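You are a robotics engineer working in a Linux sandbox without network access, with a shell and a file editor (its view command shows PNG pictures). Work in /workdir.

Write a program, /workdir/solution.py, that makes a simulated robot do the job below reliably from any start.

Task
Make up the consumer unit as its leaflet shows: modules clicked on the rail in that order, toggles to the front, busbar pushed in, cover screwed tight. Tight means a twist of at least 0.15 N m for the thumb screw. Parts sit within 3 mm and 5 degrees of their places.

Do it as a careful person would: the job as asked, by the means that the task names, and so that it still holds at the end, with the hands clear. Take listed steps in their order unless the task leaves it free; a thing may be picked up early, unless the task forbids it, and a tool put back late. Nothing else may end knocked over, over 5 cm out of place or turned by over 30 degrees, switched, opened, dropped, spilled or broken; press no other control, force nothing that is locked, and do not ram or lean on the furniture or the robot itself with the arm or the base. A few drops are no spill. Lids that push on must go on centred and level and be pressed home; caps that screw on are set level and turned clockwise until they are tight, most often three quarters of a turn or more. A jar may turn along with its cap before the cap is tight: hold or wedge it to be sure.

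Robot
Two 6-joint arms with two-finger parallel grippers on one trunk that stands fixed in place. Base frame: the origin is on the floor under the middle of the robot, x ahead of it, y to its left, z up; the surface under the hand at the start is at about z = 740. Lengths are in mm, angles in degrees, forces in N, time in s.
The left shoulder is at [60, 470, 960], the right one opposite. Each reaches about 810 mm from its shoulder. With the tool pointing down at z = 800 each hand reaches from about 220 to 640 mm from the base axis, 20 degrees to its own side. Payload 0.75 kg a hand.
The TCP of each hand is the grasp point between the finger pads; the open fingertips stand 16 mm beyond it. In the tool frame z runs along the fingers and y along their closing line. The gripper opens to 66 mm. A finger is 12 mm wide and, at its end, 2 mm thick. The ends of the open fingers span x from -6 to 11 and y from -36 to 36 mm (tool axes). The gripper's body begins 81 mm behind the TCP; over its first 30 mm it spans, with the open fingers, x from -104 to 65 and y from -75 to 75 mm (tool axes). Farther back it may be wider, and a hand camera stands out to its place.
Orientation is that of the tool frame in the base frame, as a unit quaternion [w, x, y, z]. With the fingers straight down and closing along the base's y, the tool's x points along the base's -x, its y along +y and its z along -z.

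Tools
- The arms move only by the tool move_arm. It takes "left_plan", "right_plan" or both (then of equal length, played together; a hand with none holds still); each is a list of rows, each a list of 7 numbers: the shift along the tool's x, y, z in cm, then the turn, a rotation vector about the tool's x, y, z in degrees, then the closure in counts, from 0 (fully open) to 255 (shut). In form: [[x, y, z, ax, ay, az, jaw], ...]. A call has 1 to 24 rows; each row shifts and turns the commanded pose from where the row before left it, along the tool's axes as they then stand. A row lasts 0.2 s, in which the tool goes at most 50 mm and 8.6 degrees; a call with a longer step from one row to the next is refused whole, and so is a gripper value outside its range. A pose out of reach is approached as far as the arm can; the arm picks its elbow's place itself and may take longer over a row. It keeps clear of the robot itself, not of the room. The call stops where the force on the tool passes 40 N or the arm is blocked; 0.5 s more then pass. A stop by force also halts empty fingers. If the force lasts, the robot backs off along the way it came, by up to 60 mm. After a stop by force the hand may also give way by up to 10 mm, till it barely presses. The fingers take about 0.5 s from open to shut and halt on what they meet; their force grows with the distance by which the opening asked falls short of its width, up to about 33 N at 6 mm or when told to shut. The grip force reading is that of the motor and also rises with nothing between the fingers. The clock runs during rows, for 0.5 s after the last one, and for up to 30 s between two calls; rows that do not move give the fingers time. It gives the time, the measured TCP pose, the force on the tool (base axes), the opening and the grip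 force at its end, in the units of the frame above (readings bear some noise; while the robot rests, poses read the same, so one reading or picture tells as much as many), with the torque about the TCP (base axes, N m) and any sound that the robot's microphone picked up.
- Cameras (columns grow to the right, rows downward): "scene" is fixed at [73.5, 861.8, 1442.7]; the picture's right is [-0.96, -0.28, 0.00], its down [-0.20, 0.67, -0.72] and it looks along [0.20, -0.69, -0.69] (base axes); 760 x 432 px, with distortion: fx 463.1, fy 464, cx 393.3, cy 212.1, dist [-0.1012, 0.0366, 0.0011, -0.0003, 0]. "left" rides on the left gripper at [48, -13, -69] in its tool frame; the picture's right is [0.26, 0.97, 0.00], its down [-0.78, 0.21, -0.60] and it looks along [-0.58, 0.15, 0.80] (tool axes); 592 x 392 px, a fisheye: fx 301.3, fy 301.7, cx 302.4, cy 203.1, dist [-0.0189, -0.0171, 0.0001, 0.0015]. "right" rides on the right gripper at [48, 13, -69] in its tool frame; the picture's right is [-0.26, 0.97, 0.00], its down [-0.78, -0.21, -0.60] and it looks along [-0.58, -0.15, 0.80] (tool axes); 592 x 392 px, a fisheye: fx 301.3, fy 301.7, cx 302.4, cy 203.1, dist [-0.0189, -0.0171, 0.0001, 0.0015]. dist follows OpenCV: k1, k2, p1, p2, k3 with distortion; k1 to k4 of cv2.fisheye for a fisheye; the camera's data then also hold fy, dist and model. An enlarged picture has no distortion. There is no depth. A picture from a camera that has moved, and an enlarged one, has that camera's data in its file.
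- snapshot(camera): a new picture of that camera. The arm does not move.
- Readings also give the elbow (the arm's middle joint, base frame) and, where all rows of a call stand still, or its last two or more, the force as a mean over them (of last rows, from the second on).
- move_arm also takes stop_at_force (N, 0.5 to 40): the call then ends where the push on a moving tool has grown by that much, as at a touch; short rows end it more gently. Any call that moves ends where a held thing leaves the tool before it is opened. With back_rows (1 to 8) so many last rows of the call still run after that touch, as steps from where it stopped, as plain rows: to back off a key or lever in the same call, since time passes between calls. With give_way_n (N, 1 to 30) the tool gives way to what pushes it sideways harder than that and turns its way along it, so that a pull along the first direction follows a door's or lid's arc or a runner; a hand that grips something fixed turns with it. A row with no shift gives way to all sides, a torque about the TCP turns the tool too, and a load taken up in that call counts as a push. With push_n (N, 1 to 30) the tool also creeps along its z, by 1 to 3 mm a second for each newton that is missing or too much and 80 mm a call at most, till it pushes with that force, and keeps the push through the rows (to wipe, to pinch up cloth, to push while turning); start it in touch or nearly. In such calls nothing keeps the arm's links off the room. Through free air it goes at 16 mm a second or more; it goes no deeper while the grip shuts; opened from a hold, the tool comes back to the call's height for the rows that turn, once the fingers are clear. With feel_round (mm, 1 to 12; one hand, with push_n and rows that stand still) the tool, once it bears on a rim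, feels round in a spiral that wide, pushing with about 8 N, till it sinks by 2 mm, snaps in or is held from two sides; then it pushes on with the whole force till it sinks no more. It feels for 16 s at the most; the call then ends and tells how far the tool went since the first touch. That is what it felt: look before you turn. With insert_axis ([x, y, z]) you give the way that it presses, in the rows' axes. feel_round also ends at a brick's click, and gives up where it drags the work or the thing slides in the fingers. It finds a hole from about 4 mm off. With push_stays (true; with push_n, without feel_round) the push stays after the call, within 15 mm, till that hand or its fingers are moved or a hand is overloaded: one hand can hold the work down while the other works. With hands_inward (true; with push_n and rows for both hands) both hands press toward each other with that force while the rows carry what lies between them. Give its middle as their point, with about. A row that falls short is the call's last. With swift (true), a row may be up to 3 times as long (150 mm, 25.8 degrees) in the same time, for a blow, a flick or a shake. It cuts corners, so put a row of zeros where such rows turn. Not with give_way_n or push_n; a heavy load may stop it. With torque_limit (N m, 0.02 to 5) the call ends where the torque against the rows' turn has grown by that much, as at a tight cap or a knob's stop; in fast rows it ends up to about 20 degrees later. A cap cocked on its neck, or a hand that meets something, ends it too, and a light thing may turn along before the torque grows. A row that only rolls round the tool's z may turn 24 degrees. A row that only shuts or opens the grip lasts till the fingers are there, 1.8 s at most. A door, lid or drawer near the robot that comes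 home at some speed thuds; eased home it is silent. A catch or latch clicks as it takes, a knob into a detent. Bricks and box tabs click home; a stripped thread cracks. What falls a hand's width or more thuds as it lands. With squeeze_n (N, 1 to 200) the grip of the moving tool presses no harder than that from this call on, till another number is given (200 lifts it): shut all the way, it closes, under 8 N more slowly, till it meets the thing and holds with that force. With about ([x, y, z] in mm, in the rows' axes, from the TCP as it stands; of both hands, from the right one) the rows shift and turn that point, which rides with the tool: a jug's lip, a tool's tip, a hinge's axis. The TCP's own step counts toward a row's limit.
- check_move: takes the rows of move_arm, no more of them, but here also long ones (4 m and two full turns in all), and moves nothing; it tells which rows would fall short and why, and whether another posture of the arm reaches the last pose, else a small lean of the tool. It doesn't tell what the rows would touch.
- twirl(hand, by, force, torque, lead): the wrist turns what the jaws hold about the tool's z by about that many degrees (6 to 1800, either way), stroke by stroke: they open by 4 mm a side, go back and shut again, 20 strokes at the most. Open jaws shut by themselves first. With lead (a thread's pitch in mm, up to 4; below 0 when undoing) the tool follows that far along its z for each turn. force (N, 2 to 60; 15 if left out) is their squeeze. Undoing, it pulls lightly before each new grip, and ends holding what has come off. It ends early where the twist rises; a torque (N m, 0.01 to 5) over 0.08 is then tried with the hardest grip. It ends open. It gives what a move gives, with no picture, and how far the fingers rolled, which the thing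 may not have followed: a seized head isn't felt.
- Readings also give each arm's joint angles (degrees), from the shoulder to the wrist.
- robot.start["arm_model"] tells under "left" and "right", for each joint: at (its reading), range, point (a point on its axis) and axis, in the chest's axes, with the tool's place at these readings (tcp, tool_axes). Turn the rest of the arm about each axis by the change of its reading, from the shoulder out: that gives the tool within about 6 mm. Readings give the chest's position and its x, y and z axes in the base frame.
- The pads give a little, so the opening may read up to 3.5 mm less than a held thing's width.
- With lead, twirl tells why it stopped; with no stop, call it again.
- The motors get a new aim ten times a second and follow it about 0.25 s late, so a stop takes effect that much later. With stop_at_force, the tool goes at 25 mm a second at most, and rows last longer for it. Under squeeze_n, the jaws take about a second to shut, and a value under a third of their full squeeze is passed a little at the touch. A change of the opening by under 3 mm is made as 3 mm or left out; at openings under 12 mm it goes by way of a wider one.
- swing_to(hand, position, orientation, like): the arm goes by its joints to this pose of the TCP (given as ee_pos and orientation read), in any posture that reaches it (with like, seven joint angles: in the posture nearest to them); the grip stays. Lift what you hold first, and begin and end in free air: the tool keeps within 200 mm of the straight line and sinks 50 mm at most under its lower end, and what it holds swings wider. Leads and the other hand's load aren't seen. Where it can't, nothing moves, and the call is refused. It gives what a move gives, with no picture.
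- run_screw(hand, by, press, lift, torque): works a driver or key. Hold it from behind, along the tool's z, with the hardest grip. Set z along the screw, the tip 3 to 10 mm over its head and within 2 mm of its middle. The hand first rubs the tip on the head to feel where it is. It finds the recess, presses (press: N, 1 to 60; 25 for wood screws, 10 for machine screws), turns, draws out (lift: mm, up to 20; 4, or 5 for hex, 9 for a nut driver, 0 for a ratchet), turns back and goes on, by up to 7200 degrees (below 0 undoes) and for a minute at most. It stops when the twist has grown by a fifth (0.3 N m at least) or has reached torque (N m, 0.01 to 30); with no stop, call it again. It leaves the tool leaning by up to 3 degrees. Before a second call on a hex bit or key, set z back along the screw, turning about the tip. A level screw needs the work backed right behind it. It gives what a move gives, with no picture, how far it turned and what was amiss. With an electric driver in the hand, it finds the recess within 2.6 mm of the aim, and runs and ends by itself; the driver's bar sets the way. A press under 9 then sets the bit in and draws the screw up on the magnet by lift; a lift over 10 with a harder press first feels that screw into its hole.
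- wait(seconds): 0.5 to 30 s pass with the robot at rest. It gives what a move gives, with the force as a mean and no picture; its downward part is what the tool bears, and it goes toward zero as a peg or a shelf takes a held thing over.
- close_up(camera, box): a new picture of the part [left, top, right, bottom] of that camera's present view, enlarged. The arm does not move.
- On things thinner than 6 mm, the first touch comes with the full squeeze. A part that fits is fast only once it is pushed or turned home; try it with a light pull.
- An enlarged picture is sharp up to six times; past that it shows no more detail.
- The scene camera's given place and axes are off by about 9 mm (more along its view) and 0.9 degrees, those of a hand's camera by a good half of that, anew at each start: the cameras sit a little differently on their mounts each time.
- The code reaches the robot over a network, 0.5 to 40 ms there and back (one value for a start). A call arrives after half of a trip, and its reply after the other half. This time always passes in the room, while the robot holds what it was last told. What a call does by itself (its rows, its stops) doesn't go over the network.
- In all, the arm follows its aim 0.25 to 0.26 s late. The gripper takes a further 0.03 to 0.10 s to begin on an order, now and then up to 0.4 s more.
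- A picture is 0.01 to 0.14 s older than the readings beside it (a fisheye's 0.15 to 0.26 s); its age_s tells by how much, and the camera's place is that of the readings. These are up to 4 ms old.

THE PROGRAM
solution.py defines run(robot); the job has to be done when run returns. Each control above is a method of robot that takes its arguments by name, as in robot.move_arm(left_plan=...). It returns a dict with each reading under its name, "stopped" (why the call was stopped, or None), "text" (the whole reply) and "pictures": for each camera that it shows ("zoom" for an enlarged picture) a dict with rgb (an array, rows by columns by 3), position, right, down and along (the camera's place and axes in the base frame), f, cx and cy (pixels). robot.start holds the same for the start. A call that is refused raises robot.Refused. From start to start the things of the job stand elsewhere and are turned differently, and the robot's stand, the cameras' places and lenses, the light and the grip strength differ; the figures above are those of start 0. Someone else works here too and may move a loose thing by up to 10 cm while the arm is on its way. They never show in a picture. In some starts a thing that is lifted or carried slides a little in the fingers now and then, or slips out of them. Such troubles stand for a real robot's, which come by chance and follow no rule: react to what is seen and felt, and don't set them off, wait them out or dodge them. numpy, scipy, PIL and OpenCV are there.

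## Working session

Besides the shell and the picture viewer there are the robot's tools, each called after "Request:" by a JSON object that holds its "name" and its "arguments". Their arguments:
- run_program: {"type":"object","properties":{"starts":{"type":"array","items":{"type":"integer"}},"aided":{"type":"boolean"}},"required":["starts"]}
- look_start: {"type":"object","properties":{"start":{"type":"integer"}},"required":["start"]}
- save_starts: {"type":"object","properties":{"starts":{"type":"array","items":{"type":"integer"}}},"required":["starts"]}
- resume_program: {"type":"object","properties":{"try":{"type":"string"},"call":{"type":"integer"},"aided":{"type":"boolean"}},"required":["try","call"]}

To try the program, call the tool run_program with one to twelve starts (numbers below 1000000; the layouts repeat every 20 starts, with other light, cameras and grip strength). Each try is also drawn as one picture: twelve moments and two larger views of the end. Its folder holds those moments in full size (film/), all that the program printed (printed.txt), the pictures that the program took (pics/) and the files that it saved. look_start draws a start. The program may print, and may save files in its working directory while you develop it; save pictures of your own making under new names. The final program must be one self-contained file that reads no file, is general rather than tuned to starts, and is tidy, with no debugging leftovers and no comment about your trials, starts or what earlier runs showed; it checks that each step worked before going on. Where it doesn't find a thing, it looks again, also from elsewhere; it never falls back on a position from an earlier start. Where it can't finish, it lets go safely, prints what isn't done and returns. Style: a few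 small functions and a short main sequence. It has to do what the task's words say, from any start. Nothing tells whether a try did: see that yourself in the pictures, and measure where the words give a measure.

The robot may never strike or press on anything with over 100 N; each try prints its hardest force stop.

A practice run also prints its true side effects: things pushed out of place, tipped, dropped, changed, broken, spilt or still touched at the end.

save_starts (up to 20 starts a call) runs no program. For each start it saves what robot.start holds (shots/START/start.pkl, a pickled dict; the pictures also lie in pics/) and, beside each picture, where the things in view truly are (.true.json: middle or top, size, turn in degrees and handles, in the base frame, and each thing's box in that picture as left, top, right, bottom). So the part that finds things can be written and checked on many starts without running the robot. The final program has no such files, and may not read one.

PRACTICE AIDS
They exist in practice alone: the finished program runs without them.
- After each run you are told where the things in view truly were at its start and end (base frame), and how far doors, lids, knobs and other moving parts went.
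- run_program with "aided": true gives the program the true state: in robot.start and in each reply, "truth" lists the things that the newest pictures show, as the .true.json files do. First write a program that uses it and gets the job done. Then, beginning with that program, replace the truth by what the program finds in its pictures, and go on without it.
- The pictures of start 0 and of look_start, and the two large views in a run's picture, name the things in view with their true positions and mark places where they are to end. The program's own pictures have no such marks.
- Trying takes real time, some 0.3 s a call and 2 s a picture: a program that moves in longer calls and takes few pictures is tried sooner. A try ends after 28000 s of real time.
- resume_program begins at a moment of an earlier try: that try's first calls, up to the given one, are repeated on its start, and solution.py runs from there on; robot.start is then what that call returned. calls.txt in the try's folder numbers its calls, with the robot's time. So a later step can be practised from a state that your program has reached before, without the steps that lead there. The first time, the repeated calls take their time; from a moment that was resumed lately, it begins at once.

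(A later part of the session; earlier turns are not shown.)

```bash
cd /workdir; cat src/parts.py src/arm.py
```

```text
from vis import *


# ---------------------------------------------------------------- the kit's parts
# Each has its origin under its middle, x along the rail to the right, y to the back, z up.

RAIL_Y, RAIL_TOP, WALL_TOP, RIB_TOP, POST_TOP = 15.0, 20.0, 21.6, 30.0, 60.0
POST_X, POST_Y = 85.0, -72.0
FOOT, SHOULDER, NOSE_TOP, NOSE = 5.5, 43.6, 63.3, 22.4
PITCH, SEAT_Z, BOARD_HEIGHT = 18.0, 14.0, 9.0
COVER_TOP, HANDLE_X, HANDLE_Y, HANDLE_TOP = 41.3, 117.2, 3.0, 57.4


def unit_shape():
    s = Shape()
    s.rect(-125, 125, -95, 95, WALL_TOP, 0.7, 5)
    s.rect(-121.3, 121.3, -91.3, 91.3, WALL_TOP, -0.7, 5)
    s.solid(-125, 125, -95, 95, 0, 4)
    s.solid(-105, 105, RAIL_Y - 17.3, RAIL_Y + 17.3, RAIL_TOP - 2, RAIL_TOP)
    for a in -1, 1:
        s.solid(a * 125, a * 121.3, -95, 95, 0, WALL_TOP)
        s.solid(-125, 125, a * 95, a * 91.3, 0, WALL_TOP)
        s.solid(a * POST_X - 5, a * POST_X + 5, POST_Y - 5, POST_Y + 5, 0, POST_TOP)
        s.ring(a * POST_X, POST_Y, POST_TOP, 6.9, 0.7)
        s.ring(a * POST_X, POST_Y, POST_TOP, 2.6, -1)
        s.block(a * 100.1, a * 103.9, RAIL_Y - 22.3, RAIL_Y + 22.3, RAIL_TOP, 32.9)
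        s.path([(-100, RAIL_Y + a * 17.3, RAIL_TOP), (100, RAIL_Y + a * 17.3, RAIL_TOP)], 0, 4)
        s.solid(a * 15, a * 95, 71, 81, 0, 20)
    for x in range(-90, 91, 20):
        s.rect(x - 6, x + 6, RAIL_Y - 2.5, RAIL_Y + 2.5, RAIL_TOP, -1, 2)
    for x in -35, 50:
        s.block(x - 3.5, x + 3.5, -75.8, -27.4, 4, RIB_TOP, 0.5, 4)
    return s


def module_shape(poles, plain=False):
    s, w = Shape(), poles * PITCH / 2 - 0.3
    s.block(-w, w, -41, 41, FOOT, SHOULDER)
    s.block(-w, w, -NOSE, NOSE, SHOULDER, NOSE_TOP)
    for a in -1, 1:
        s.solid(-w, w, a * 18.2, a * 41, 0, FOOT)
        s.path([(-w, a * 41, 0), (w, a * 41, 0)])
        for x in -w, w:
            s.path([(x, a * 41, FOOT), (x, a * 41, 0), (x, a * 18.2, 0), (x, a * 18.2, FOOT), (x, 0, FOOT)])
    for x in PITCH * (np.arange(poles) - (poles - 1) / 2):
        s.path([(x - 4.7, -41, 19.6), (x + 4.7, -41, 19.6), (x + 4.7, -41, 26.7),
                (x - 4.7, -41, 26.7), (x - 4.7, -41, 19.6)], -1, 1.5)
        for y in [] if plain else [-32.2, 32.2]:
            s.ring(x, y, SHOULDER + 0.1, 4.1, -1)
    if not plain:
        s.rect(1 - w, w - 1, -20.4, 8.4, NOSE_TOP, -1, 2)
        s.block(2.4 - w, w - 2.4, -15.2, -7.6, NOSE_TOP, 72, 0, 2)
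    return s


def busbar_shape():
    s = Shape()
    s.block(-64.6, 64.6, -6.6, 6.6, 0, 14, 0, 2)
    s.rect(-64.6, 64.6, -6.6, 6.6, 0, 0, 4)
    for x in PITCH * np.arange(-3, 4):
        s.path([(x + 2, 7, 7.3), (x + 2, 16.7, 7.3), (x - 2, 16.7, 7.3), (x - 2, 7, 7.3)], (1, -1, 0), 1.2)
    return s


def cover_shape():
    s = Shape()
    s.rect(-125, 125, -95, 95, COVER_TOP, 0.5, 5)
    s.rect(-125, 125, -95, 95, 0, 0, 8)
    s.rect(-100.7, 100.7, -9.2, 39.1, COVER_TOP, 0, 5)
    s.rect(-54.7, 54.7, -66.7, -53.3, COVER_TOP, -1, 3)
    s.solid(-125, 125, -95, -9.2, 0, COVER_TOP)
    s.solid(-125, 125, 39.1, 95, 0, COVER_TOP)
    for a in -1, 1:
        s.solid(a * 100.7, a * 125, -95, 95, 0, COVER_TOP)
        s.ring(a * POST_X, POST_Y, COVER_TOP, 3.75, -1)
        s.block(a * (HANDLE_X - 5), a * (HANDLE_X + 5), HANDLE_Y - 21, HANDLE_Y + 21, COVER_TOP, HANDLE_TOP, -0.5)
    return s


def screw_shape():
    s = Shape()
    for r, z0, z1 in (2, 0, 12), (6.5, 12, 16), (11.3, 16, 27):
        s.cylinder(r, z0, z1)
    s.ring(0, 0, 12, 6.5, 0, 16)
    s.ring(0, 0, 16, 11.2, 0, 32)
    s.ring(0, 0, 27.1, 11.1, 0, 32)
    return s


def finger_shape(width):
    """Both fingers in the tool's frame."""
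    s = Shape()
    for a in -1, 1:
        def at(x, y, z):
            return x, a * (width / 2 + y), z
        s.path([at(16.2, 4.7, -30), at(7.35, 0, 16.4)], 0, 2.3)
        s.path([at(7.35, 0, 16.4), at(-2.35, -0.15, 16.1)], 0, 0.9)
        s.path([at(-2.35, -0.15, 16.1), at(-18.85, 4.33, -30)], 0, 2.3)
        s.path([at(7.35, 1.5, 16.4), at(16.5, 21.9, -30)], 0, 2.3)
        s.path([at(1.1, 1.7, -1.5), at(6.6, 4.7, -30)], 0, 2.8)
    return s


def finger_blocker(width):
    s = Shape()
    for a in -1, 1:
        for up in range(6, 79, 6):
            s.solid(-3 - 0.36 * up, 8 + 0.2 * up, a * width / 2, a * (width / 2 + 2 + 0.45 * up), 16.5 - up, 22.5 - up)
    return s


def hand_points(width):
    """Points on the hull of the fingers, camera, gripper body and wrist, in the tool's frame."""
    up = np.array([0, 5, 12, 25, 40, 60])
    fingers = [np.c_[x, a * (width / 2 + y), 16.4 - up]
               for a in (-1, 1) for x in (-2.5 - 0.36 * up, 7.5 + 0.2 * up) for y in (0 * up, 2 + 0.45 * up)]
    body = list(product(np.linspace(-104, 65, 7), np.linspace(-75, 75, 6), [-81]))
    return np.vstack([*fingers, body, box_corners((30, -30, -55), (65, 30, -80)),
                      box_corners((-104, -75, -111), (65, 75, -130)), box_corners((-50, -50, -180), (50, 50, -240))])


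def board_shape():
    """The kit's board, with its top at z = 0, its two racks and its block for the screws."""
    s = Shape()
    s.rect(-420, 420, -150, 150, 0, 0, 8)
    s.solid(-420, 420, -150, 150, -BOARD_HEIGHT, 0)
    s.solid(163, 412, 40, 110, 0, 14)
    s.solid(163, 367, -95, -25, 0, 14)
    s.block(60, 143, 100, 130, 0, 14)
    return s


Grasp = namedtuple('Grasp', 'pose span opening cost final')


def grasps(tip, along, lean, span, opening, cost=0.0, final=False):
    """The two grasps, one for each side of the camera, that have the fingertips at tip and the
    fingers' flats along a bearing, with the hand leaning that way."""
    return [Grasp(shift(*tip) @ turn(z=along) @ turn(y=lean) @ down((0, 0, 0), yaw) @ shift(-2.5, 0, -16.4),
                  span, opening, cost, final) for yaw in (180, 0)]


class Thing:
    """A part with the ways to grip it, the poses in which it lies on a plane, and its last known pose."""

    def __init__(self, name, shape, grasps=(), rests=(np.eye(4),)):
        self.name, self.shape, self.grasps, self.rests, self.pose = name, shape, grasps, rests, None
        self.corners = box_corners(shape.P.min(0), shape.P.max(0))


def module(name):
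    poles = 2 if name in ('red', 'black') else 1
    w, ways = poles * PITCH / 2 - 0.3, []
    ways += grasps((3.5, 0, 49), 0, 0, 2 * NOSE, 62, 0, True)[:1] + grasps((0, 0, 48), 0, 0, 2 * NOSE, 62)[1:]
    for lean, z, cost in (22, 49, 1), (42, 50.5, 1.5), (55, 51, 2), (68, 52, 2), (90, 57.5, 5), (112, 59.5, 8):
        for side in -1, 1:
            x = side * (max(w - 12, -2) if lean > 80 else -2)
            ways += grasps((x, 0, z), 0, side * lean, 2 * NOSE, 62, cost)
    for lean in 0, -22, 22, -45, 45:
        ways += grasps((0, 0, 40), 90, lean, 2 * w, 2 * w + 15, 3 + abs(lean) / 20)
    rests = [np.eye(4), shift(z=w) @ turn(y=90), shift(z=w) @ turn(y=-90)]
    return Thing(name, module_shape(poles, name == 'blank'), ways, rests)


def busbar():
    ways = [g for lean in (0, -20, 20, -38, 38) for x in (-9, 9)
            for g in grasps((x, 0, 6), 0, lean, 13.5, 42, abs(lean) / 5, abs(lean) < 30)]
    return Thing('busbar', busbar_shape(), ways)


def cover():
    ways = [grasps((side * HANDLE_X, HANDLE_Y, COVER_TOP + 2.5), side * 90, 0, 10, 30, 0, True) for side in (-1, 1)]
    return Thing('cover', cover_shape(), sum(ways, []))


def screw():
    ways = [g for lean in (0, 15, 30, 45, 60, 90) for along in range(0, 360, 30)
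            for g in grasps((-lean / 25 * np.cos(np.radians(along)), -lean / 25 * np.sin(np.radians(along)), 18 + lean / 25),
                            along, lean, 22.6, 40, lean / 10, lean < 50)]
    return Thing('screw', screw_shape(), ways)
from parts import *


# ---------------------------------------------------------------- the arms

class Trouble(Exception):
    """A step that did not work."""


class Chain:
    """The six turning joints of an arm, from the robot's arm model."""
    JOINTS = [0, 1, 3, 4, 5, 6]
    LOW, HIGH = np.array([[-120, -60, 22, -120, 8, -171], [120, 66, 170, 120, 122, 171]])
    CRANK = 11.24           # degrees by which the upper arm is cranked at the elbow

    def __init__(self, start, hand):
        model = start['arm_model'][hand]
        chest = shift(*start['chest position'])
        chest[:3, :3] = np.transpose(start['chest axes'])
        self.home = np.array(model['at'])[self.JOINTS]
        self.points = apply(chest, np.array(model['point'])[self.JOINTS])
        self.axes = unit_vector(np.array(model['axis'])[self.JOINTS] @ chest[:3, :3].T)
        tool = shift(*model['tcp'])
        tool[:3, :3] = Rotation.from_matrix(np.transpose(model['tool_axes'])).as_matrix()
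        self.tool = chest @ tool

    def forward(self, q):
        """The tool's pose, and its gap per degree of each joint."""
        T, points, axes = np.eye(4), [], []
        for point, axis, angle in zip(self.points, self.axes, q - self.home):
            points.append(apply(T, point))
            axes.append(T[:3, :3] @ axis)
            step = turn(*(axis * angle))
            step[:3, 3] = point - step[:3, :3] @ point
            T = T @ step
        T = T @ self.tool
        return T, np.c_[np.radians(np.cross(axes, T[:3, 3] - np.array(points))), axes].T

    def solve(self, T, q):
        """Joint angles near q that put the tool at T, or None."""
        q, scale = np.array(q, float), np.array([1, 1, 1, 3, 3, 3])
        for _ in range(25):
            at, J = self.forward(q)
            miss, J = gap(at, T) * scale, J * scale[:, None]
            if norm(miss) < 0.01:
                return q
            step = np.linalg.solve(J.T @ J + 1e-3 * np.eye(6), J.T @ miss)
            q += step * min(1, 35 / np.abs(step).max())
        return None

    def postures(self, T):
        """The elbow-up joint angles for a stack of tool poses; NaN where there are none in range."""
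        shoulder, elbow, wrist = self.points[[1, 2, 4]]
        upper, fore = norm(elbow - shoulder), norm(wrist - elbow)
        w = T[..., :3, 3] - norm(self.tool[:3, 3] - wrist) * T[..., :3, 2] - shoulder
        bearing = np.arctan2(w[..., 1], w[..., 0])
        bend = np.arccos(np.clip(((w ** 2).sum(-1) - upper ** 2 - fore ** 2) / (2 * upper * fore), -1, 1))
        lean = np.arccos(w[..., 2] / norm(w, axis=-1)) - np.arctan2(fore * np.sin(bend), upper + fore * np.cos(bend))
        M = Rotation.from_euler('yz', np.c_[np.ravel(lean + bend), np.ravel(bearing)]).inv().as_matrix()
        M = M.reshape(*bend.shape, 3, 3) @ T[..., :3, :3]
        hand = self.axes[0, 2]
        q = np.degrees(np.stack([hand * bearing, lean, bend, hand * np.arctan2(M[..., 1, 2], M[..., 0, 2]),
                                 np.arccos(M[..., 2, 2].clip(-1, 1)), hand * np.arctan2(M[..., 2, 1], -M[..., 2, 0])], -1))
        q += [0, -self.CRANK, self.CRANK, 0, 0, 0]
        return np.where(((q > self.LOW) & (q < self.HIGH)).all(-1, keepdims=True), q, np.nan)


class Arm:
    """One arm with its hand and camera. Poses are true ones, as far as calibration tells."""
    PLAY = np.array([0.05, 0.08, 0.1, 0.05, 0.06, 0.05])      # degrees by which a link trails its motor
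    STIFFNESS = np.array([2.5, 3.2, 8.8, 1.0, 2.4, 0.2])      # N m per degree

    def __init__(self, robot, hand):
        self.robot, self.hand = robot, hand
        self.chain = Chain(robot.start, hand)
        self.q, self.lead, self.side = self.chain.home.copy(), np.zeros(6), np.zeros(6)
        self.offset, self.flange = np.zeros(6), np.eye(4)
        self.read_mount = inv(self.chain.tool) @ camera_pose(robot.start['pictures'][hand])
        self.mount = self.read_mount
        self.jaw, self.reply, self.sounds = 0, robot.start, ''
        self.load, self.grasp = None, None       # the thing held, and its pose in the tool's frame

    def reading(self, name):
        return self.reply[f'{self.hand}_{name}']

    @property
    def width(self):
        return self.reading('grip_width')

    @property
    def pose(self):
        return self.pose_at(self.q - self.PLAY * self.side)

    def pose_at(self, q):
        return self.chain.forward(q + self.offset)[0] @ self.flange

    def postures(self, T):
        return self.chain.postures(T @ inv(self.flange)) - self.offset

    def joints_for(self, T, near=None):
        q = self.postures(T) if near is None else near
        q = None if np.isnan(q[0]) else self.chain.solve(T @ inv(self.flange), q + self.offset)
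        return None if q is None else q - self.offset

    def call(self, tool, **arguments):
        """Runs one of the robot's tools and notes where the joints have got to."""
        self.reply = getattr(self.robot, tool)(**arguments)
        self.sounds += self.reply.get('heard') or ''
        T, (w, *v) = shift(*self.reading('ee_pos')), self.reading('orientation')
        T[:3, :3] = Rotation.from_quat([*v, w]).as_matrix()
        before, self.q = self.q, self.chain.solve(T, np.array(self.reading('joint angles'))[Chain.JOINTS])
        self.side = np.clip(self.side + (self.q - before) / self.PLAY, -1, 1)
        self.lead = self.lead - (self.q - before)

    def command(self, joints, **options):
        """Commands a run of joint angles as rows of move_arm."""
        rows, at = [], self.chain.forward(self.q + self.lead)[0]
        for q in joints:
            goal = self.chain.forward(q)[0]
            step = gap(at, goal)
            for left in range(int(max(norm(step[:3]) / 48, norm(step[3:]) / 8.3)) + 1, 0, -1):
                then = nudge(at, gap(at, goal) / left)
                rows.append([*map(float, (inv(at) @ then)[:3, 3] / 10), *map(float, rotvec(inv(at) @ then)), self.jaw])
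                at = then
        self.lead = joints[-1] - self.q
        for first in range(0, len(rows), 24):
            self.call('move_arm', **{self.hand + '_plan': rows[first:first + 24]}, **options)
            if self.reply['stopped']:
                self.lead = np.zeros(6)
                raise Trouble(f'the {self.hand} arm was stopped: {self.reply["stopped"]}')

    def band(self, q):
        """The least and the most by which a command can lead a joint that friction still holds."""
        reach = norm(self.chain.forward(q)[0][:2, 3] - self.chain.points[0, :2])
        friction = np.array([0.06, 0.25 + 0.0017 * reach, 0.22, 0.06, 0.06, 0.06])
        sag = np.array([0, 0.6 - 0.003 * reach, 0, 0, 0, 0])
        return sag - friction, sag + friction

    def strain(self, q, force):
        """The degrees by which each command has to lead for the tool to press with the force."""
        return np.asarray(force) @ self.chain.forward(q)[1][:3] / np.radians(1000) / self.STIFFNESS

    def press(self, force=(0, 0, 0), **options):
        """Bears on what the tool touches from where it stands; with no force, lets up."""
        (low, high), strain = self.band(self.q), self.strain(self.q, force)
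        self.command([self.q + strain + low + (high - low) * np.clip(0.5 + 5 * strain, 0, 1)] * 2, **options)

    def follow(self, joints, rest=1, push=(0, 0, 0), **options):
        """Takes the links through a run of joint angles, leading each joint by its friction. With
        push, the tool bears with that force on what it touches."""
        joints = list(joints) + [joints[-1]] * rest
        at, aim, commands = self.q - self.PLAY * self.side, self.q + self.lead, []
        for q in joints:
            low, high = self.band(q) + q + np.outer([-1, 1], self.PLAY)
            aim = np.select([q - at > 0.04, q - at < -0.04], [high, low], np.clip(aim, low, high))
            at = np.where(np.abs(q - at) > 0.04, q, at)
            commands.append(aim + self.strain(q, push))
        before = self.q  # dev
        self.command(commands, **options)
        if not np.any(push): print(self.hand, self.load.name if self.load else '-', *np.r_[before, joints[max(0, len(joints) - 5)], joints[-1], commands[-1], self.q, self.side].round(3), file=open('kin.log', 'a'))  # dev
        if not np.any(push):
            self.lead = np.clip(self.lead, *self.band(self.q))

    def raised(self, T, floor):
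        """T, lifted if need be so that the hand and its load are above the floor."""
        points = hand_points(66) if self.load is None else np.r_[hand_points(66), apply(self.grasp, self.load.corners)]
        return shift(z=max(0, floor - apply(T, points)[:, 2].min())) @ T

    def route(self, poses, step, floor):
        """Joint angles along straight lines through the poses, eased at both ends of each. All
        but the first and the last line keep above the floor."""
        q, at, joints = self.q, self.pose, []
        for i, T in enumerate(poses):
            if i < len(poses) - 1 and norm(gap(at, T)) < 0.5:
                continue
            goal = self.joints_for(T)
            if goal is None:
                raise Trouble(f'a place is out of the {self.hand} arm\'s reach')
            start, turns = q, np.abs(goal - q).max() * (norm(gap(at, T)[3:]) > 8)
            n = int(max(norm(T[:3, 3] - at[:3, 3]) / step, turns / 6.5)) + 1
            n += min(n - 1, 2)
            pace = np.cumsum(np.minimum(np.minimum(np.arange(1, n + 1), np.arange(n, 0, -1)), 3.0))
            for share in pace / pace[-1]:
                then = nudge(at, gap(at, T) * share)
                if turns:
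                    then[:3, :3] = self.pose_at(start + (goal - start) * share)[:3, :3]
                q = self.joints_for(self.raised(then, floor) if 0 < i < len(poses) - 1 else then, q)
                if q is None:
                    raise Trouble(f'the way is out of the {self.hand} arm\'s reach')
                joints.append(q)
            at = T
        return joints

    def go(self, *poses, step=35, floor=0, **options):
        self.follow(self.route(poses, step, floor), **options)

    def travel(self, T, floor):
        """Goes up, across above the floor, and down to T."""
        self.go(self.raised(self.pose, floor), self.raised(T, floor), T, floor=floor)

    def settle(self, T, within=0.6, tries=4):
        """Corrects the pose till the tool is that near to T."""
        for _ in range(tries):
            if norm(gap(self.pose, T) * [1, 1, 0.5, 1, 1, 0.7]) < within:
                break
            self.go(T)

    def grip(self, width, at_once=True):
        """Sets the opening, now or with the next move; 0 shuts the fingers on what is between them."""
        self.jaw = int(np.interp(width, [0, 21.9, 42.9, 65.9], [255, 170, 90, 0]))
        if at_once:
            self.command([self.q + self.lead])

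    def picture(self, box):
        pic = self.robot.close_up(camera=self.hand, box=box)['pictures']['zoom']
        self.q = self.chain.solve(camera_pose(pic) @ inv(self.read_mount), self.q)
        return View(pic, self.pose @ self.mount, [(finger_blocker(self.width), self.pose)])

    def look(self, points, margin=15):
        """A picture of the part of the camera's view that holds the points."""
        P = apply(inv(self.pose @ self.mount), points)
        r = np.hypot(P[:, :1], P[:, 1:2]) + 1e-6
        uv = np.clip(P[:, :2] / r * np.arctan2(r, P[:, 2:]) * 300 + [302, 203], [70, 0], [530, 392])
        low, high = uv.min(0) - margin, uv.max(0) + margin
        half = np.maximum(high - low, 0.8 * (high - low).max().clip(120)) / 2
        middle = np.clip((low + high) / 2, half, [592, 392] - half)
        return self.picture([int(v) for v in np.clip([*(middle - half), *(middle + half)], 0, [592, 392] * 2)])


def camera_pose(pic):
    T = shift(*pic['position'])
    T[:3, :3] = Rotation.from_matrix(np.c_[pic['right'], pic['down'], pic['along']]).as_matrix()
    return T
```

```bash
cd /workdir; cat src/calib.py src/plan.py src/bench.py
```

```text
from arm import *


# ---------------------------------------------------------------- calibration

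def measure_fingers(arm):
    """Finds where the camera truly sits on the hand, from the fingers' edges."""
    sights = []
    for width in 25, 66:
        arm.grip(width)
        view = arm.picture([150, 90, 450, 390])
        view.pose, view.blockers = arm.read_mount, []
        sights.append((view, finger_shape(arm.width)))
    spread = 7, 5, 8, 0.4, 0.4, 0.4
    T, score = fit(sights, best_fit(sights[:1], np.eye(4), spread, tries=200)[0], spread, anchor=np.eye(4))
    arm.mount = inv(T) @ arm.read_mount
    return score


def aimed(arm, eye, target, yaw):
    """The tool's pose that has its camera at eye and target well above the fingers in the picture."""
    ray = arm.mount[:3, :3] @ unit_vector(np.array([0, -0.2, 1]))
    T = down((0, 0, 0), yaw)
    swing = np.cross(T[:3, :3] @ ray, unit_vector(target - eye))
    T = turn(*np.degrees(unit_vector(swing) * np.arcsin(norm(swing)))) @ T
    return shift(*(eye - apply(T, arm.mount[:3, 3]))) @ T


def viewpoints(arm, target, count=5):
    """Poses that see the target from postures as unlike as can be, in an order of short ways."""
    rng, found = np.random.default_rng(1), []
    for far in np.linspace(0, 1, 1500):
        eye = target + [rng.uniform(-110, 110), rng.uniform(-1, 1) * (90 + 600 * far), rng.uniform(250, 320 + 100 * far)]
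        T = aimed(arm, eye, target, rng.uniform(-110, 110))
        near = norm(T[:3, 3] - 200 * T[:3, 2] - arm.chain.points[1]) < 575
        q = arm.joints_for(T) if near and T[2, 2] < 0.6 * far - 0.8 and 240 < T[0, 3] < 450 else None
        if q is not None and q[2] > 35 and q[4] > 25 and abs(q[3]) < 70 and abs(q[5]) < 110:
            found.append((T, q))
        if len(found) == 30:
            break
    chosen = found[:1]
    while len(chosen) < min(count, len(found)):
        chosen.append(max(found, key=lambda a: min(norm((a[1] - b[1]) * [1, 1, 1, 1, 1, 0.6]) for b in chosen)))
    chosen.sort(key=lambda a: a[1][5] * np.sign(-arm.q[5]))
    return [T for T, _ in chosen]


def solve_offsets(arm, seen, T, known):
    """Sets the joint offsets so that the sightings (joints, pose in the tool) agree on one level
    pose near T, which may shift unless it is known. Gives that pose and the worst miss."""
    spread = np.r_[1.5, 1, 1, 2.5, 2.5, 4, [0.7] * 3, [0.25] * 3, np.array([50, 50, 8, 10]) * (0.01 if known else 1)]

    def misses(x):
        arm.offset, arm.flange = x[:6], nudge(np.eye(4), x[6:12])
        level = nudge(T, np.r_[x[12:15], 0, 0, x[15]])
        return level, np.array([gap(level, arm.pose_at(q) @ S) for q, S in seen]) / [0.7, 0.7, 0.7, 0.2, 0.2, 0.2]

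    x = least_squares(lambda x: np.r_[misses(x)[1].ravel(), x / spread], np.zeros(16)).x
    level, miss = misses(x)
    return level, np.abs(miss).max()
from calib import *


# ---------------------------------------------------------------- planning grasps and regrasps

class Relief:
    """The heights of all that stands on the bench, widened by a margin."""
    CELL, ORIGIN = 2.0, np.array([0, -800])

    def __init__(self, board, things):
        self.level = board.pose[2, 3]
        xy = np.stack(np.meshgrid(np.arange(450), np.arange(900)), -1) * self.CELL + self.ORIGIN
        behind = (xy - board.pose[:2, 3]) @ board.pose[:2, 1] - 185
        self.heights = np.float32(self.level - BOARD_HEIGHT + 1.4 * behind.clip(0))      # the table and the leaflet
        self.heights[xy[..., 0] < 172] = self.level + 90                                # the robot's stand
        for thing in board, *things:
            for low, high in thing.shape.boxes:
                P, mask = apply(thing.pose, box_corners(low, high)), np.zeros(self.heights.shape, np.uint8)
                cv2.fillConvexPoly(mask, cv2.convexHull(np.int32(np.round((P[:, :2] - self.ORIGIN) / self.CELL))), 1)
                np.maximum(self.heights, P[:, 2].max(), out=self.heights, where=mask > 0)
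        self.heights = cv2.dilate(self.heights, np.ones((3, 3)))
        self.wide = cv2.dilate(self.heights, np.ones((7, 7)))

    def under(self, P, wide=False):
        ij = np.int32((P[..., :2] - self.ORIGIN) / self.CELL + 0.5).clip(0, np.array(self.heights.shape[::-1]) - 1)
        return (self.wide if wide else self.heights)[ij[..., 1], ij[..., 0]]


def backed_off(T, floor):
    """Tool poses drawn back along the fingers till their tips are above the floor."""
    T, fall = T.copy(), np.maximum(-T[..., 2, 2], 0.6)
    T[..., :3, 3] -= T[..., :3, 2] * np.maximum((floor - T[..., 2, 3]) / fall + 16.4, 30)[..., None]
    return T


def grasp_costs(arm, thing, G, opening, poses, relief):
    """How awkward the grasp G is with the thing at each of the poses; infinite where it can't be made."""
    T, cost = poses @ G, np.full(len(poses), np.inf)
    which = np.flatnonzero(T[:, 2, 2] < -0.5)
    lifted = T[which]
    lifted[:, 2, 3] += relief.level + CARRY - apply(poses[which], thing.corners)[..., 2].min(1)
    q = np.array([arm.postures(P) for P in (T[which], lifted, backed_off(T[which], relief.level + HOVER))])
    q, which = q[:, np.isfinite(q).all((0, 2))], which[np.isfinite(q).all((0, 2))]
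    P = apply(T[which], hand_points(opening))
    need = np.interp(hand_points(opening)[:, 2], [-81, 0], [10, 1.5])
    strain = np.maximum.reduce([36 - q[..., 2], 25 - q[..., 4], np.abs(q[..., 3]) - 70, np.abs(q[..., 5]) - 155, 0 * q[..., 0]])
    cramp = (P[..., 2] - relief.under(P, wide=True) < need).any(1)
    cost[which] = np.where((P[..., 2] - relief.under(P) < need).any(1), np.inf, strain.max(0) / 5 + 1.5 * cramp)
    return cost


def free_places(thing, board, relief):
    """Poses in which the thing can be put down on the board, and how cramped each is."""
    grid = np.array([board.pose @ shift(x, y) for x in range(-400, 401, 20) for y in range(-133, 140, 10)])
    grid = grid[np.abs(relief.under(grid[:, :3, 3]) - relief.level) < 1]
    places, costs = [], []
    for i, rest in enumerate(thing.rests):
        low, high = apply(rest, thing.corners).min(0), apply(rest, thing.corners).max(0)
        middle, half = (low + high) / 2 * [1, 1, 0], (high - low) / 2 + 3
        foot = np.array(list(product(*(np.linspace(-h, h, int(h / 6) + 2) for h in half[:2]), [0])))
        for yaw in range(0, 360, 30):
            P = apply(grid @ turn(z=yaw), foot)
            flat = (np.abs(relief.under(P) - relief.level) < 1).all(1)
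            places.append(grid[flat] @ turn(z=yaw) @ shift(*-middle) @ rest)
            costs.append(1.5 * (relief.under(P[flat], wide=True) > relief.level + 1).any(1) + 2 * (i > 0))
    return np.concatenate(places), np.concatenate(costs)


def plan_grasp(arms, thing, goals, board, relief):
    """The best next grasp toward having the thing in the first arm's hand, fit for one of the goals.
    Gives the arm, the grasp and, unless that is the last one, places to put it down with their costs."""
    ways = list(product(arms, thing.grasps))

    def costs(poses):
        return np.array([grasp_costs(arm, thing, g.pose, g.opening, poses, relief) + g.cost for arm, g in ways])

    here = costs(thing.pose[None])[:, 0]
    last = np.array([0 if arm is arms[0] and g.final and np.isfinite(arm.postures(goals @ g.pose)).any() else np.inf
                     for arm, g in ways])
    if (here + last).min() < REGRASP:
        return *ways[np.argmin(here + last)], None
    places, cramp = free_places(thing, board, relief)
    there, rest = costs(places), last
    for _ in range(3):
        worth = (there + rest[:, None]).min(0) + cramp + REGRASP
        rest = np.minimum(last, (there + worth).min(1, initial=np.inf))
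    best = np.argmin(here + rest)
    if np.isinf(here[best] + rest[best]):
        raise Trouble(f'no way to grip the {thing.name} part was found')
    return *ways[best], None if last[best] == rest[best] else (places, worth)


CARRY, HOVER, REGRASP = 102, 90, 10         # heights over the board for loads and fingertips; the cost of a regrasp
from plan import *
import dbg  # dev


# ---------------------------------------------------------------- what is known of the bench

class Bench:
    """The two arms and the things found so far."""
    PARKED = {'left': down((280, 520, 1050), 0), 'right': down((280, -380, 1050), 0)}

    def __init__(self, robot):
        self.arms = self.left, self.right = Arm(robot, 'left'), Arm(robot, 'right')
        self.board, self.unit = Thing('board', board_shape()), Thing('unit', unit_shape())
        self.loose, self.working = [], None

    @property
    def level(self):
        return self.board.pose[2, 3]

    def things(self, but=None):
        for arm in self.arms:
            if arm.load:
                arm.load.pose = arm.pose @ arm.grasp
        return [t for t in (self.unit, *self.loose) if t is not but and t.pose is not None]

    def blockers(self, but):
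        return [(t.shape, t.pose) for t in self.things(but)]

    def relief(self, but):
        return Relief(self.board, self.things(but))

    def fitted(self, thing, place):
        """From now on the thing is part of the unit."""
        self.loose.remove(thing)
        self.unit.shape.join(thing.shape, place[:3, 3])

    def use(self, arm):
        """Gets the other arm out of this one's way."""
        other = self.right if arm is self.left else self.left
        if self.working is not arm:
            other.travel(self.PARKED[other.hand], 880)
        self.working = arm

    def refind(self, view, thing, spread, least):
        """Corrects a thing's pose by a picture; tells whether it was there."""
        T, score = best_fit([(view, thing.shape)], thing.pose, spread, others=self.blockers(thing), axes=self.board.pose[:3, :3])
        dbg.log('  refind', thing.name, '%.2f' % score, gap(thing.pose, T), dbg.show(view, [(thing.shape, T)], thing.name, self.blockers(thing)))  # dev
        if score > least:
            thing.pose = T
        return score > least

    def check_load(self, arm, view, spread=(3, 0.7, 3, 1, 3, 1)):
        """Finds how the load sits in the fingers."""
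        thing, T = arm.load, arm.pose @ arm.grasp
        T, score = best_fit([(view, thing.shape)], T, spread, others=self.blockers(thing), axes=arm.pose[:3, :3])
        dbg.log('  held', thing.name, '%.2f' % score, gap(arm.grasp, inv(arm.pose) @ T), 'w', arm.width, dbg.show(view, [(thing.shape, T)], 'held', self.blockers(thing)))  # dev
        arm.grasp = inv(arm.pose) @ T
```

```bash
cd /workdir; cat src/job.py src/exp.py src/dbg.py solution.py
```

```text
from bench import *


# ---------------------------------------------------------------- handling

WIDE = [110, 0, 490, 330]       # the part of a hand camera's view that shows the load and what is under it


class Seat:
    """A place for an arm's load, fixed to the unit or the board. Offsets are in the base's axes."""

    def __init__(self, bench, arm, base, place):
        self.bench, self.arm, self.base, self.place = bench, arm, base, place

    def tool(self, x=0.0, y=0.0, z=0.0):
        return self.base.pose @ shift(x, y, z) @ self.place @ inv(self.arm.grasp)

    def off(self):
        return gap(self.place, inv(self.base.pose) @ self.arm.pose @ self.arm.grasp)

    def look(self, spread=3):
        """Finds the load and the unit in one picture."""
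        view = self.arm.picture(WIDE)
        self.bench.check_load(self.arm, view, (1.5, 0.5, 1.5, 1, 1.5, 1))
        if not self.bench.refind(view, self.base, (spread, spread, 1.5, 0.3, 0.3, spread / 3), 0.6):
            raise Trouble('the unit is not where it was')
        dbg.log(' off', self.off())  # dev
        return self.off()

    def lower(self, hunt=((0, 0),), slack=2.0, force=2.0):
        """Lets the load down lightly; where it catches, lifts it a little and tries the hunt's next offset."""
        trim = np.zeros(2)
        for i, offset in enumerate(hunt):
            if i:
                self.arm.go(self.tool(*(offset + trim), self.off()[2] + 5), step=2.5)
            before = np.inf
            while self.off()[2] < before - 1.5:
                before = self.off()[2]
                self.arm.go(self.tool(*(offset + trim), max(before - 4, -0.5)), step=2, push=(0, 0, -force))
                dbg.log(' lower', offset + trim, self.off(), self.arm.reading('wrist_force'))  # dev
                if self.off()[2] < slack:
                    return
            trim = (trim + 0.7 * (offset - self.off()[:2])).clip(-3, 3)
        raise Trouble(f'the {self.arm.load.name} part would not go down into its place')


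def take(bench, arm, thing, grasp):
    """Looks at the thing afresh, grips it, lifts it and sees how it sits in the fingers."""
    bench.use(arm)
    arm.grip(grasp.opening, at_once=False)
    hover = backed_off(thing.pose @ grasp.pose, bench.level + HOVER)
    aside = hover @ shift(np.clip(apply(inv(grasp.pose), thing.corners)[:, 0].max() - 35, 0, 45))
    arm.travel(hover if np.isnan(arm.postures(aside)).any() else aside, bench.level + HOVER + 10)
    if not bench.refind(arm.look(apply(thing.pose, thing.corners)), thing, (6, 6, 1.5, 0.4, 0.4, 3), 0.3):
        raise Trouble(f'the {thing.name} part is not where it was')
    T = thing.pose @ grasp.pose
    arm.go(backed_off(T, bench.level + HOVER), T @ shift(z=-24), step=20)
    arm.go(T, step=8)
    dbg.log('  at', gap(T, arm.pose))  # dev
    arm.settle(T, 1.5, 2)
    dbg.log('  settled', gap(T, arm.pose))  # dev
    arm.grip(0)
    if not -3.5 < arm.width - grasp.span < 2:
        raise Trouble(f'the fingers missed the {thing.name} part')
    arm.load, arm.grasp = thing, inv(arm.pose) @ thing.pose
    arm.go(arm.raised(T, bench.level + CARRY), step=20)
    bench.check_load(arm, arm.look(apply(arm.pose @ arm.grasp, thing.corners)))
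    dbg.log('  grip vs plan', gap(grasp.pose, inv(arm.grasp)))  # dev


def let_go(bench, arm, opening):
    """Lets up, opens the fingers and draws them back."""
    arm.press()
    arm.load.pose, arm.load = arm.pose @ arm.grasp, None
    arm.grip(opening)
    arm.go(backed_off(arm.pose, bench.level + HOVER), step=20)


def put_down(bench, arm, opening, places, costs):
    """Sets the load down at the best of the places that its present grasp allows."""
    thing = arm.load
    costs = costs + grasp_costs(arm, thing, inv(arm.grasp), opening, places, bench.relief(thing))
    if np.isinf(costs.min(initial=np.inf)):
        raise Trouble(f'there is no room to put the {thing.name} part down')
    seat = Seat(bench, arm, bench.board, inv(bench.board.pose) @ places[np.argmin(costs)])
    dbg.log(' put down', dbg.pv(seat.place), costs.min())  # dev
    arm.travel(seat.tool(z=7), bench.level + CARRY)
    seat.lower(slack=3)
    let_go(bench, arm, opening)


def fetch(bench, thing, seats):
    """Gets a thing into the left hand, gripped so that it can go to one of the seats in the unit."""
    for _ in range(5):
        arm, grasp, onward = plan_grasp(bench.arms, thing, bench.unit.pose @ seats, bench.board, bench.relief(thing))
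        dbg.log('TAKE', thing.name, arm.hand, dbg.pv(thing.pose), 'tool z', (thing.pose @ grasp.pose)[:3, 2], grasp[1:], 't', arm.reply['t'])  # dev
        take(bench, arm, thing, grasp)
        if onward is None:
            return grasp
        put_down(bench, arm, grasp.opening, *onward)
    raise Trouble(f'the {thing.name} part could not be brought into the left hand')


def press_home(arm, direction):
    """Presses harder and harder till something snaps in; tells whether it did."""
    arm.sounds = ''
    for force in range(8, 29, 4):
        before = arm.pose  # dev
        arm.press(force * direction)
        dbg.log(' press', force, gap(before, arm.pose)[:3], arm.reading('wrist_force'), arm.sounds)  # dev
        if arm.sounds:
            break
    arm.press()
    return bool(arm.sounds)


# ---------------------------------------------------------------- the steps

def click_on(bench, thing, x):
    """Clicks a module on the rail."""
    arm, place = bench.left, shift(x, RAIL_Y, SEAT_Z)
    grasp = fetch(bench, thing, place[None])
    seat = Seat(bench, arm, bench.unit, place)
    arm.travel(seat.tool(5, 0, 88), bench.level + CARRY)
    seat.look(6)
    arm.go(seat.tool(4, 2, 27), step=20)
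    seat.look()
    arm.go(seat.tool(0.4, 2, 24), seat.tool(0.4, 1.5, 14), seat.tool(0.4, 0, 9), step=4)
    seat.look()
    seat.lower([(0.4, 0), (0.4, 0), (0.4, -1), (0.4, 1), (0, -2), (0, 2)], slack=2.5)
    if not press_home(arm, -bench.unit.pose[:3, 2]):
        raise Trouble(f'the {thing.name} module did not click')
    seat.look()
    let_go(bench, arm, grasp.opening)
    bench.fitted(thing, place)


def lay_busbar(bench, bar):
    arm, place = bench.left, shift(BUSBAR_X, -52, RIB_TOP)
    fetch(bench, bar, place[None])
    seat = Seat(bench, arm, bench.unit, place)
    arm.travel(seat.tool(0, 0, 72), bench.level + CARRY)
    seat.look(6)
    arm.go(seat.tool(0, 0, 34), step=20)
    seat.look()
    arm.go(seat.tool(0, 0, 7), step=6)
    seat.look()
    arm.settle(seat.tool(0, 0, 5), 1.0, 2)
    seat.lower(slack=1.5)
    seat.look()
    let_go(bench, arm, 20)


BUSBAR_X = 18
from dbg import *
from job import *
ORDER='red black blue yellow blue green yellow green blank'.split(); XS=[-81,-45,-18,0,18,36,54,72,90]
def calibrate(a,U,known):
    S=Thing('unit',unit_shape()); seen=[]
    for k,T in enumerate(viewpoints(a,U[:3,3])):
        a.go(T,rest=1); v=a.look(apply(U,S.corners),25 if k<2 else 12)
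        G,sc=best_fit([(v,S.shape)],U,(12,12,8,2,2,3),tries=40)
        log(a.hand,k,a.q.round(0),'score %.2f'%sc,gap(U,G))
        if sc>.75:
            seen.append((a.q-a.PLAY*a.side,inv(a.pose)@G)); U2,m=solve_offsets(a,seen,U,known)
            if not known: U=U2
    log(a.hand,'offsets',a.offset,'flange',gap(np.eye(4),a.flange),'worst %.1f'%m,'unit',pv(U))
    return U
def setup(robot,right=True):
    b=Bench(robot); L,R=b.arms
    U0=truth(robot,'consumer unit')
    b.use(L); log(measure_fingers(L))
    U=calibrate(L,U0,False); C=U@inv(U0); b.unit.pose=U; n={}
    b.board.pose=C@shift(z=9)@truth(robot,'consumer unit kit board')
    if right: b.use(R); log(measure_fingers(R)); calibrate(R,U,True)
    for t in robot.start['truth']:
        k=n[t['name']]=n.get(t['name'],-1)+1; w=t['name'].split()
        if t['tilt'] or w[-1] in('unit','board','leaflet'): continue
        th=busbar() if w[-1]=='busbar' else cover() if w[-1]=='cover' else screw() if w[-1]=='screw' else module(w[0])
        th.pose=C@truth(robot,t['name'],k); b.loose.append(th)
    return b
def nearest(b,name): return min([t for t in b.loose if t.name==name],key=lambda k:norm(k.pose[:2,3]-[60,470]))
def refresh(b):
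    for t in b.loose:
        n=busbar() if t.name=='busbar' else cover() if t.name=='cover' else screw() if t.name=='screw' else module(t.name)
        t.shape,t.grasps,t.rests,t.corners=n.shape,n.grasps,n.rests,n.corners
    b.unit.shape=unit_shape(); b.board.shape=board_shape(); names=[t.name for t in b.loose]
    for n,x in list(zip(ORDER,XS))[:9-sum(n in ORDER for n in names)]: b.unit.shape.join(module(n).shape,np.r_[x,15,14])
    if 'busbar' not in names: b.unit.shape.join(busbar_shape(),np.r_[18,-32.6,30])
    if 'cover' not in names: b.unit.shape.join(cover_shape(),np.r_[0,0,WALL_TOP])
    return b
"""development hooks: logging of moves and overlays of fits"""
import pickle,time,os,sys
import vis,arm
from arm import *
np.set_printoptions(precision=2,suppress=True,linewidth=220)
N=[0]
def draw(view,items,others=(),scale=1):
    im=np.ascontiguousarray((255*(view.rgb[:,:,::-1]/255.)**.8).astype(np.uint8))
    for shape,T in items:
        m=edge_marks(view,shape,T,[o for o in list(items)+list(others) if o[1] is not T],3)
        if not len(m[0]): continue
        w=edge_rows(view,T,m,0.9)[:,1]
        for p,ww in zip(view.project(apply(T,m[0])),w): cv2.circle(im,(int(round(p[0]*16)),int(round(p[1]*16))),16,(0,255,0) if ww>.4 else (255,0,255),-1,cv2.LINE_AA,4)
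    return im
def show(view,items,tag='',others=()):
    N[0]+=1; os.makedirs('ov',exist_ok=True)
    cv2.imwrite(f'ov/{N[0]:03d}_{tag}.jpg',draw(view,items,others),[1,88]); return N[0]
def truth(robot,name,k=0):
    t=[t for t in robot.start['truth'] if t['name']==name][k]
    return shift(*t['centre'][:2],t['foot_top_z'][0])@turn(z=t['yaw'])
def pv(T): return np.r_[T[:3,3],rotvec(T@turn(z=-yaw_of(T)))[:2],yaw_of(T)]
class Proxy:
    """counts calls, logs replies"""
    def __init__(s,robot,n=0): s.r=robot; s.n=n; s.start=robot.start; s.Refused=robot.Refused; s.f=open('calls.log','w')
    def __getattr__(s,name):
        def f(**kw):
            t=time.time(); r=getattr(s.r,name)(**kw); s.n+=1
            if name!='close_up':
                h=kw.get('hand') or ('left' if 'left_plan' in kw else 'right' if 'right_plan' in kw else 'left')
                extra={k:v for k,v in r.items() if not k.startswith(('left','right','chest','stopped in','stops so')) and k not in('t','text','pictures','truth') and v}
                opts={k:(len(v) if k.endswith('plan') else v) for k,v in kw.items()}
                print(s.n,r['t'],name,opts,r[h+'_ee_pos'],'F',r[h+'_wrist_force'],'M',r[h+'_ft_torque'],'w',r[h+'_grip_width'],r[h+'_grip_force'],extra or '',file=s.f,flush=True)
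            return r
        return f
LOGF=[]
def log(*a):
    if not LOGF: LOGF.append(open('dev.log','w'))
    print(*a,file=LOGF[0],flush=True)
class Pk(pickle.Pickler):
    def persistent_id(s,o): return 'robot' if isinstance(o,Proxy) else None
def checkpoint(robot,name,state):
    with open(f'ck_{name}.pkl','wb') as f: pickle.dump((robot.n,N[0]),f); Pk(f).dump(state)
    log('CHECKPOINT',name,'call',robot.n)
def restore(robot,path):
    class U(pickle.Unpickler):
        def persistent_load(s,p): return robot
    with open(path,'rb') as f:
        robot.n,N[0]=pickle.load(f); return U(f).load()
def pic(path):
    import json
    j=json.load(open(path+'.json')); j['rgb']=cv2.imread(path+'.png')[:,:,::-1]
    return View(j,camera_pose(j))
def parfit(views,make,par,names,Ts,spread,rounds=3,step=.4):
    """coordinate search on shape parameters; one pose per view"""
    par=dict(par)
    def sc(p):
        sh=make(**p); out=[fit([(v,sh)],T,spread,(5,3)) for v,T in zip(views,Ts)]
        return np.mean([o[1] for o in out]),[o[0] for o in out]
    best,Ts=sc(par)
    for r in range(rounds):
        for n in names:
            for d in (step,-step,3*step,-3*step):
                while True:
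                    p=dict(par); p[n]+=d; s,T2=sc(p)
                    if s>best+1e-4: best,par,Ts=s,p,T2
                    else: break
        step/=2
    return par,best,Ts
import sys; sys.path.insert(0,'/workdir/src')
from exp import *
def run(robot):
    robot=Proxy(robot); b=refresh(restore(robot,'/workdir/runs/018_start19/ck_m8.pkl'))
    for i,(n,x) in list(enumerate(zip(ORDER,XS)))[9:]:
        click_on(b,nearest(b,n),x); checkpoint(robot,f'm{i}',b)
    bar=nearest(b,'busbar'); lay_busbar(b,bar); checkpoint(robot,'laid',b)
    L=b.left; U=b.unit
    def tip(y,z): return U.pose@shift(18,y,z)@down((0,0,0),-90,-15)@shift(-7.35,0,-16.4)
    L.grip(44,False); L.travel(tip(-66,70),b.level+95)
    def see():
        v=L.picture(WIDE); b.refind(v,U,(3,3,1.5,.3,.3,1),.5); b.refind(v,bar,(3,6,1,1,1,2),.3); log('BAR',pv(inv(U.pose)@bar.pose),'tip',apply(inv(U.pose)@L.pose,[7.35,0,16.4]))
    see(); L.go(tip(-66,36),step=8); see()
    for y in (-58,-52,-47,-43,-40):
        L.go(tip(y,36),step=3); see(); log(y,L.reading('wrist_force'),L.sounds)
    checkpoint(robot,'touch',b)
    L.sounds=''
    for f in range(4,29,4):
        L.press(f*U.pose[:3,1]); log(f,L.reading('wrist_force'),L.sounds); u=U.pose; see()
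        if L.sounds or norm(gap(u,U.pose)[:2])>4: break
    L.press(); L.go(tip(-50,38),tip(-55,90),step=10); see(); checkpoint(robot,'pushed',b)
```

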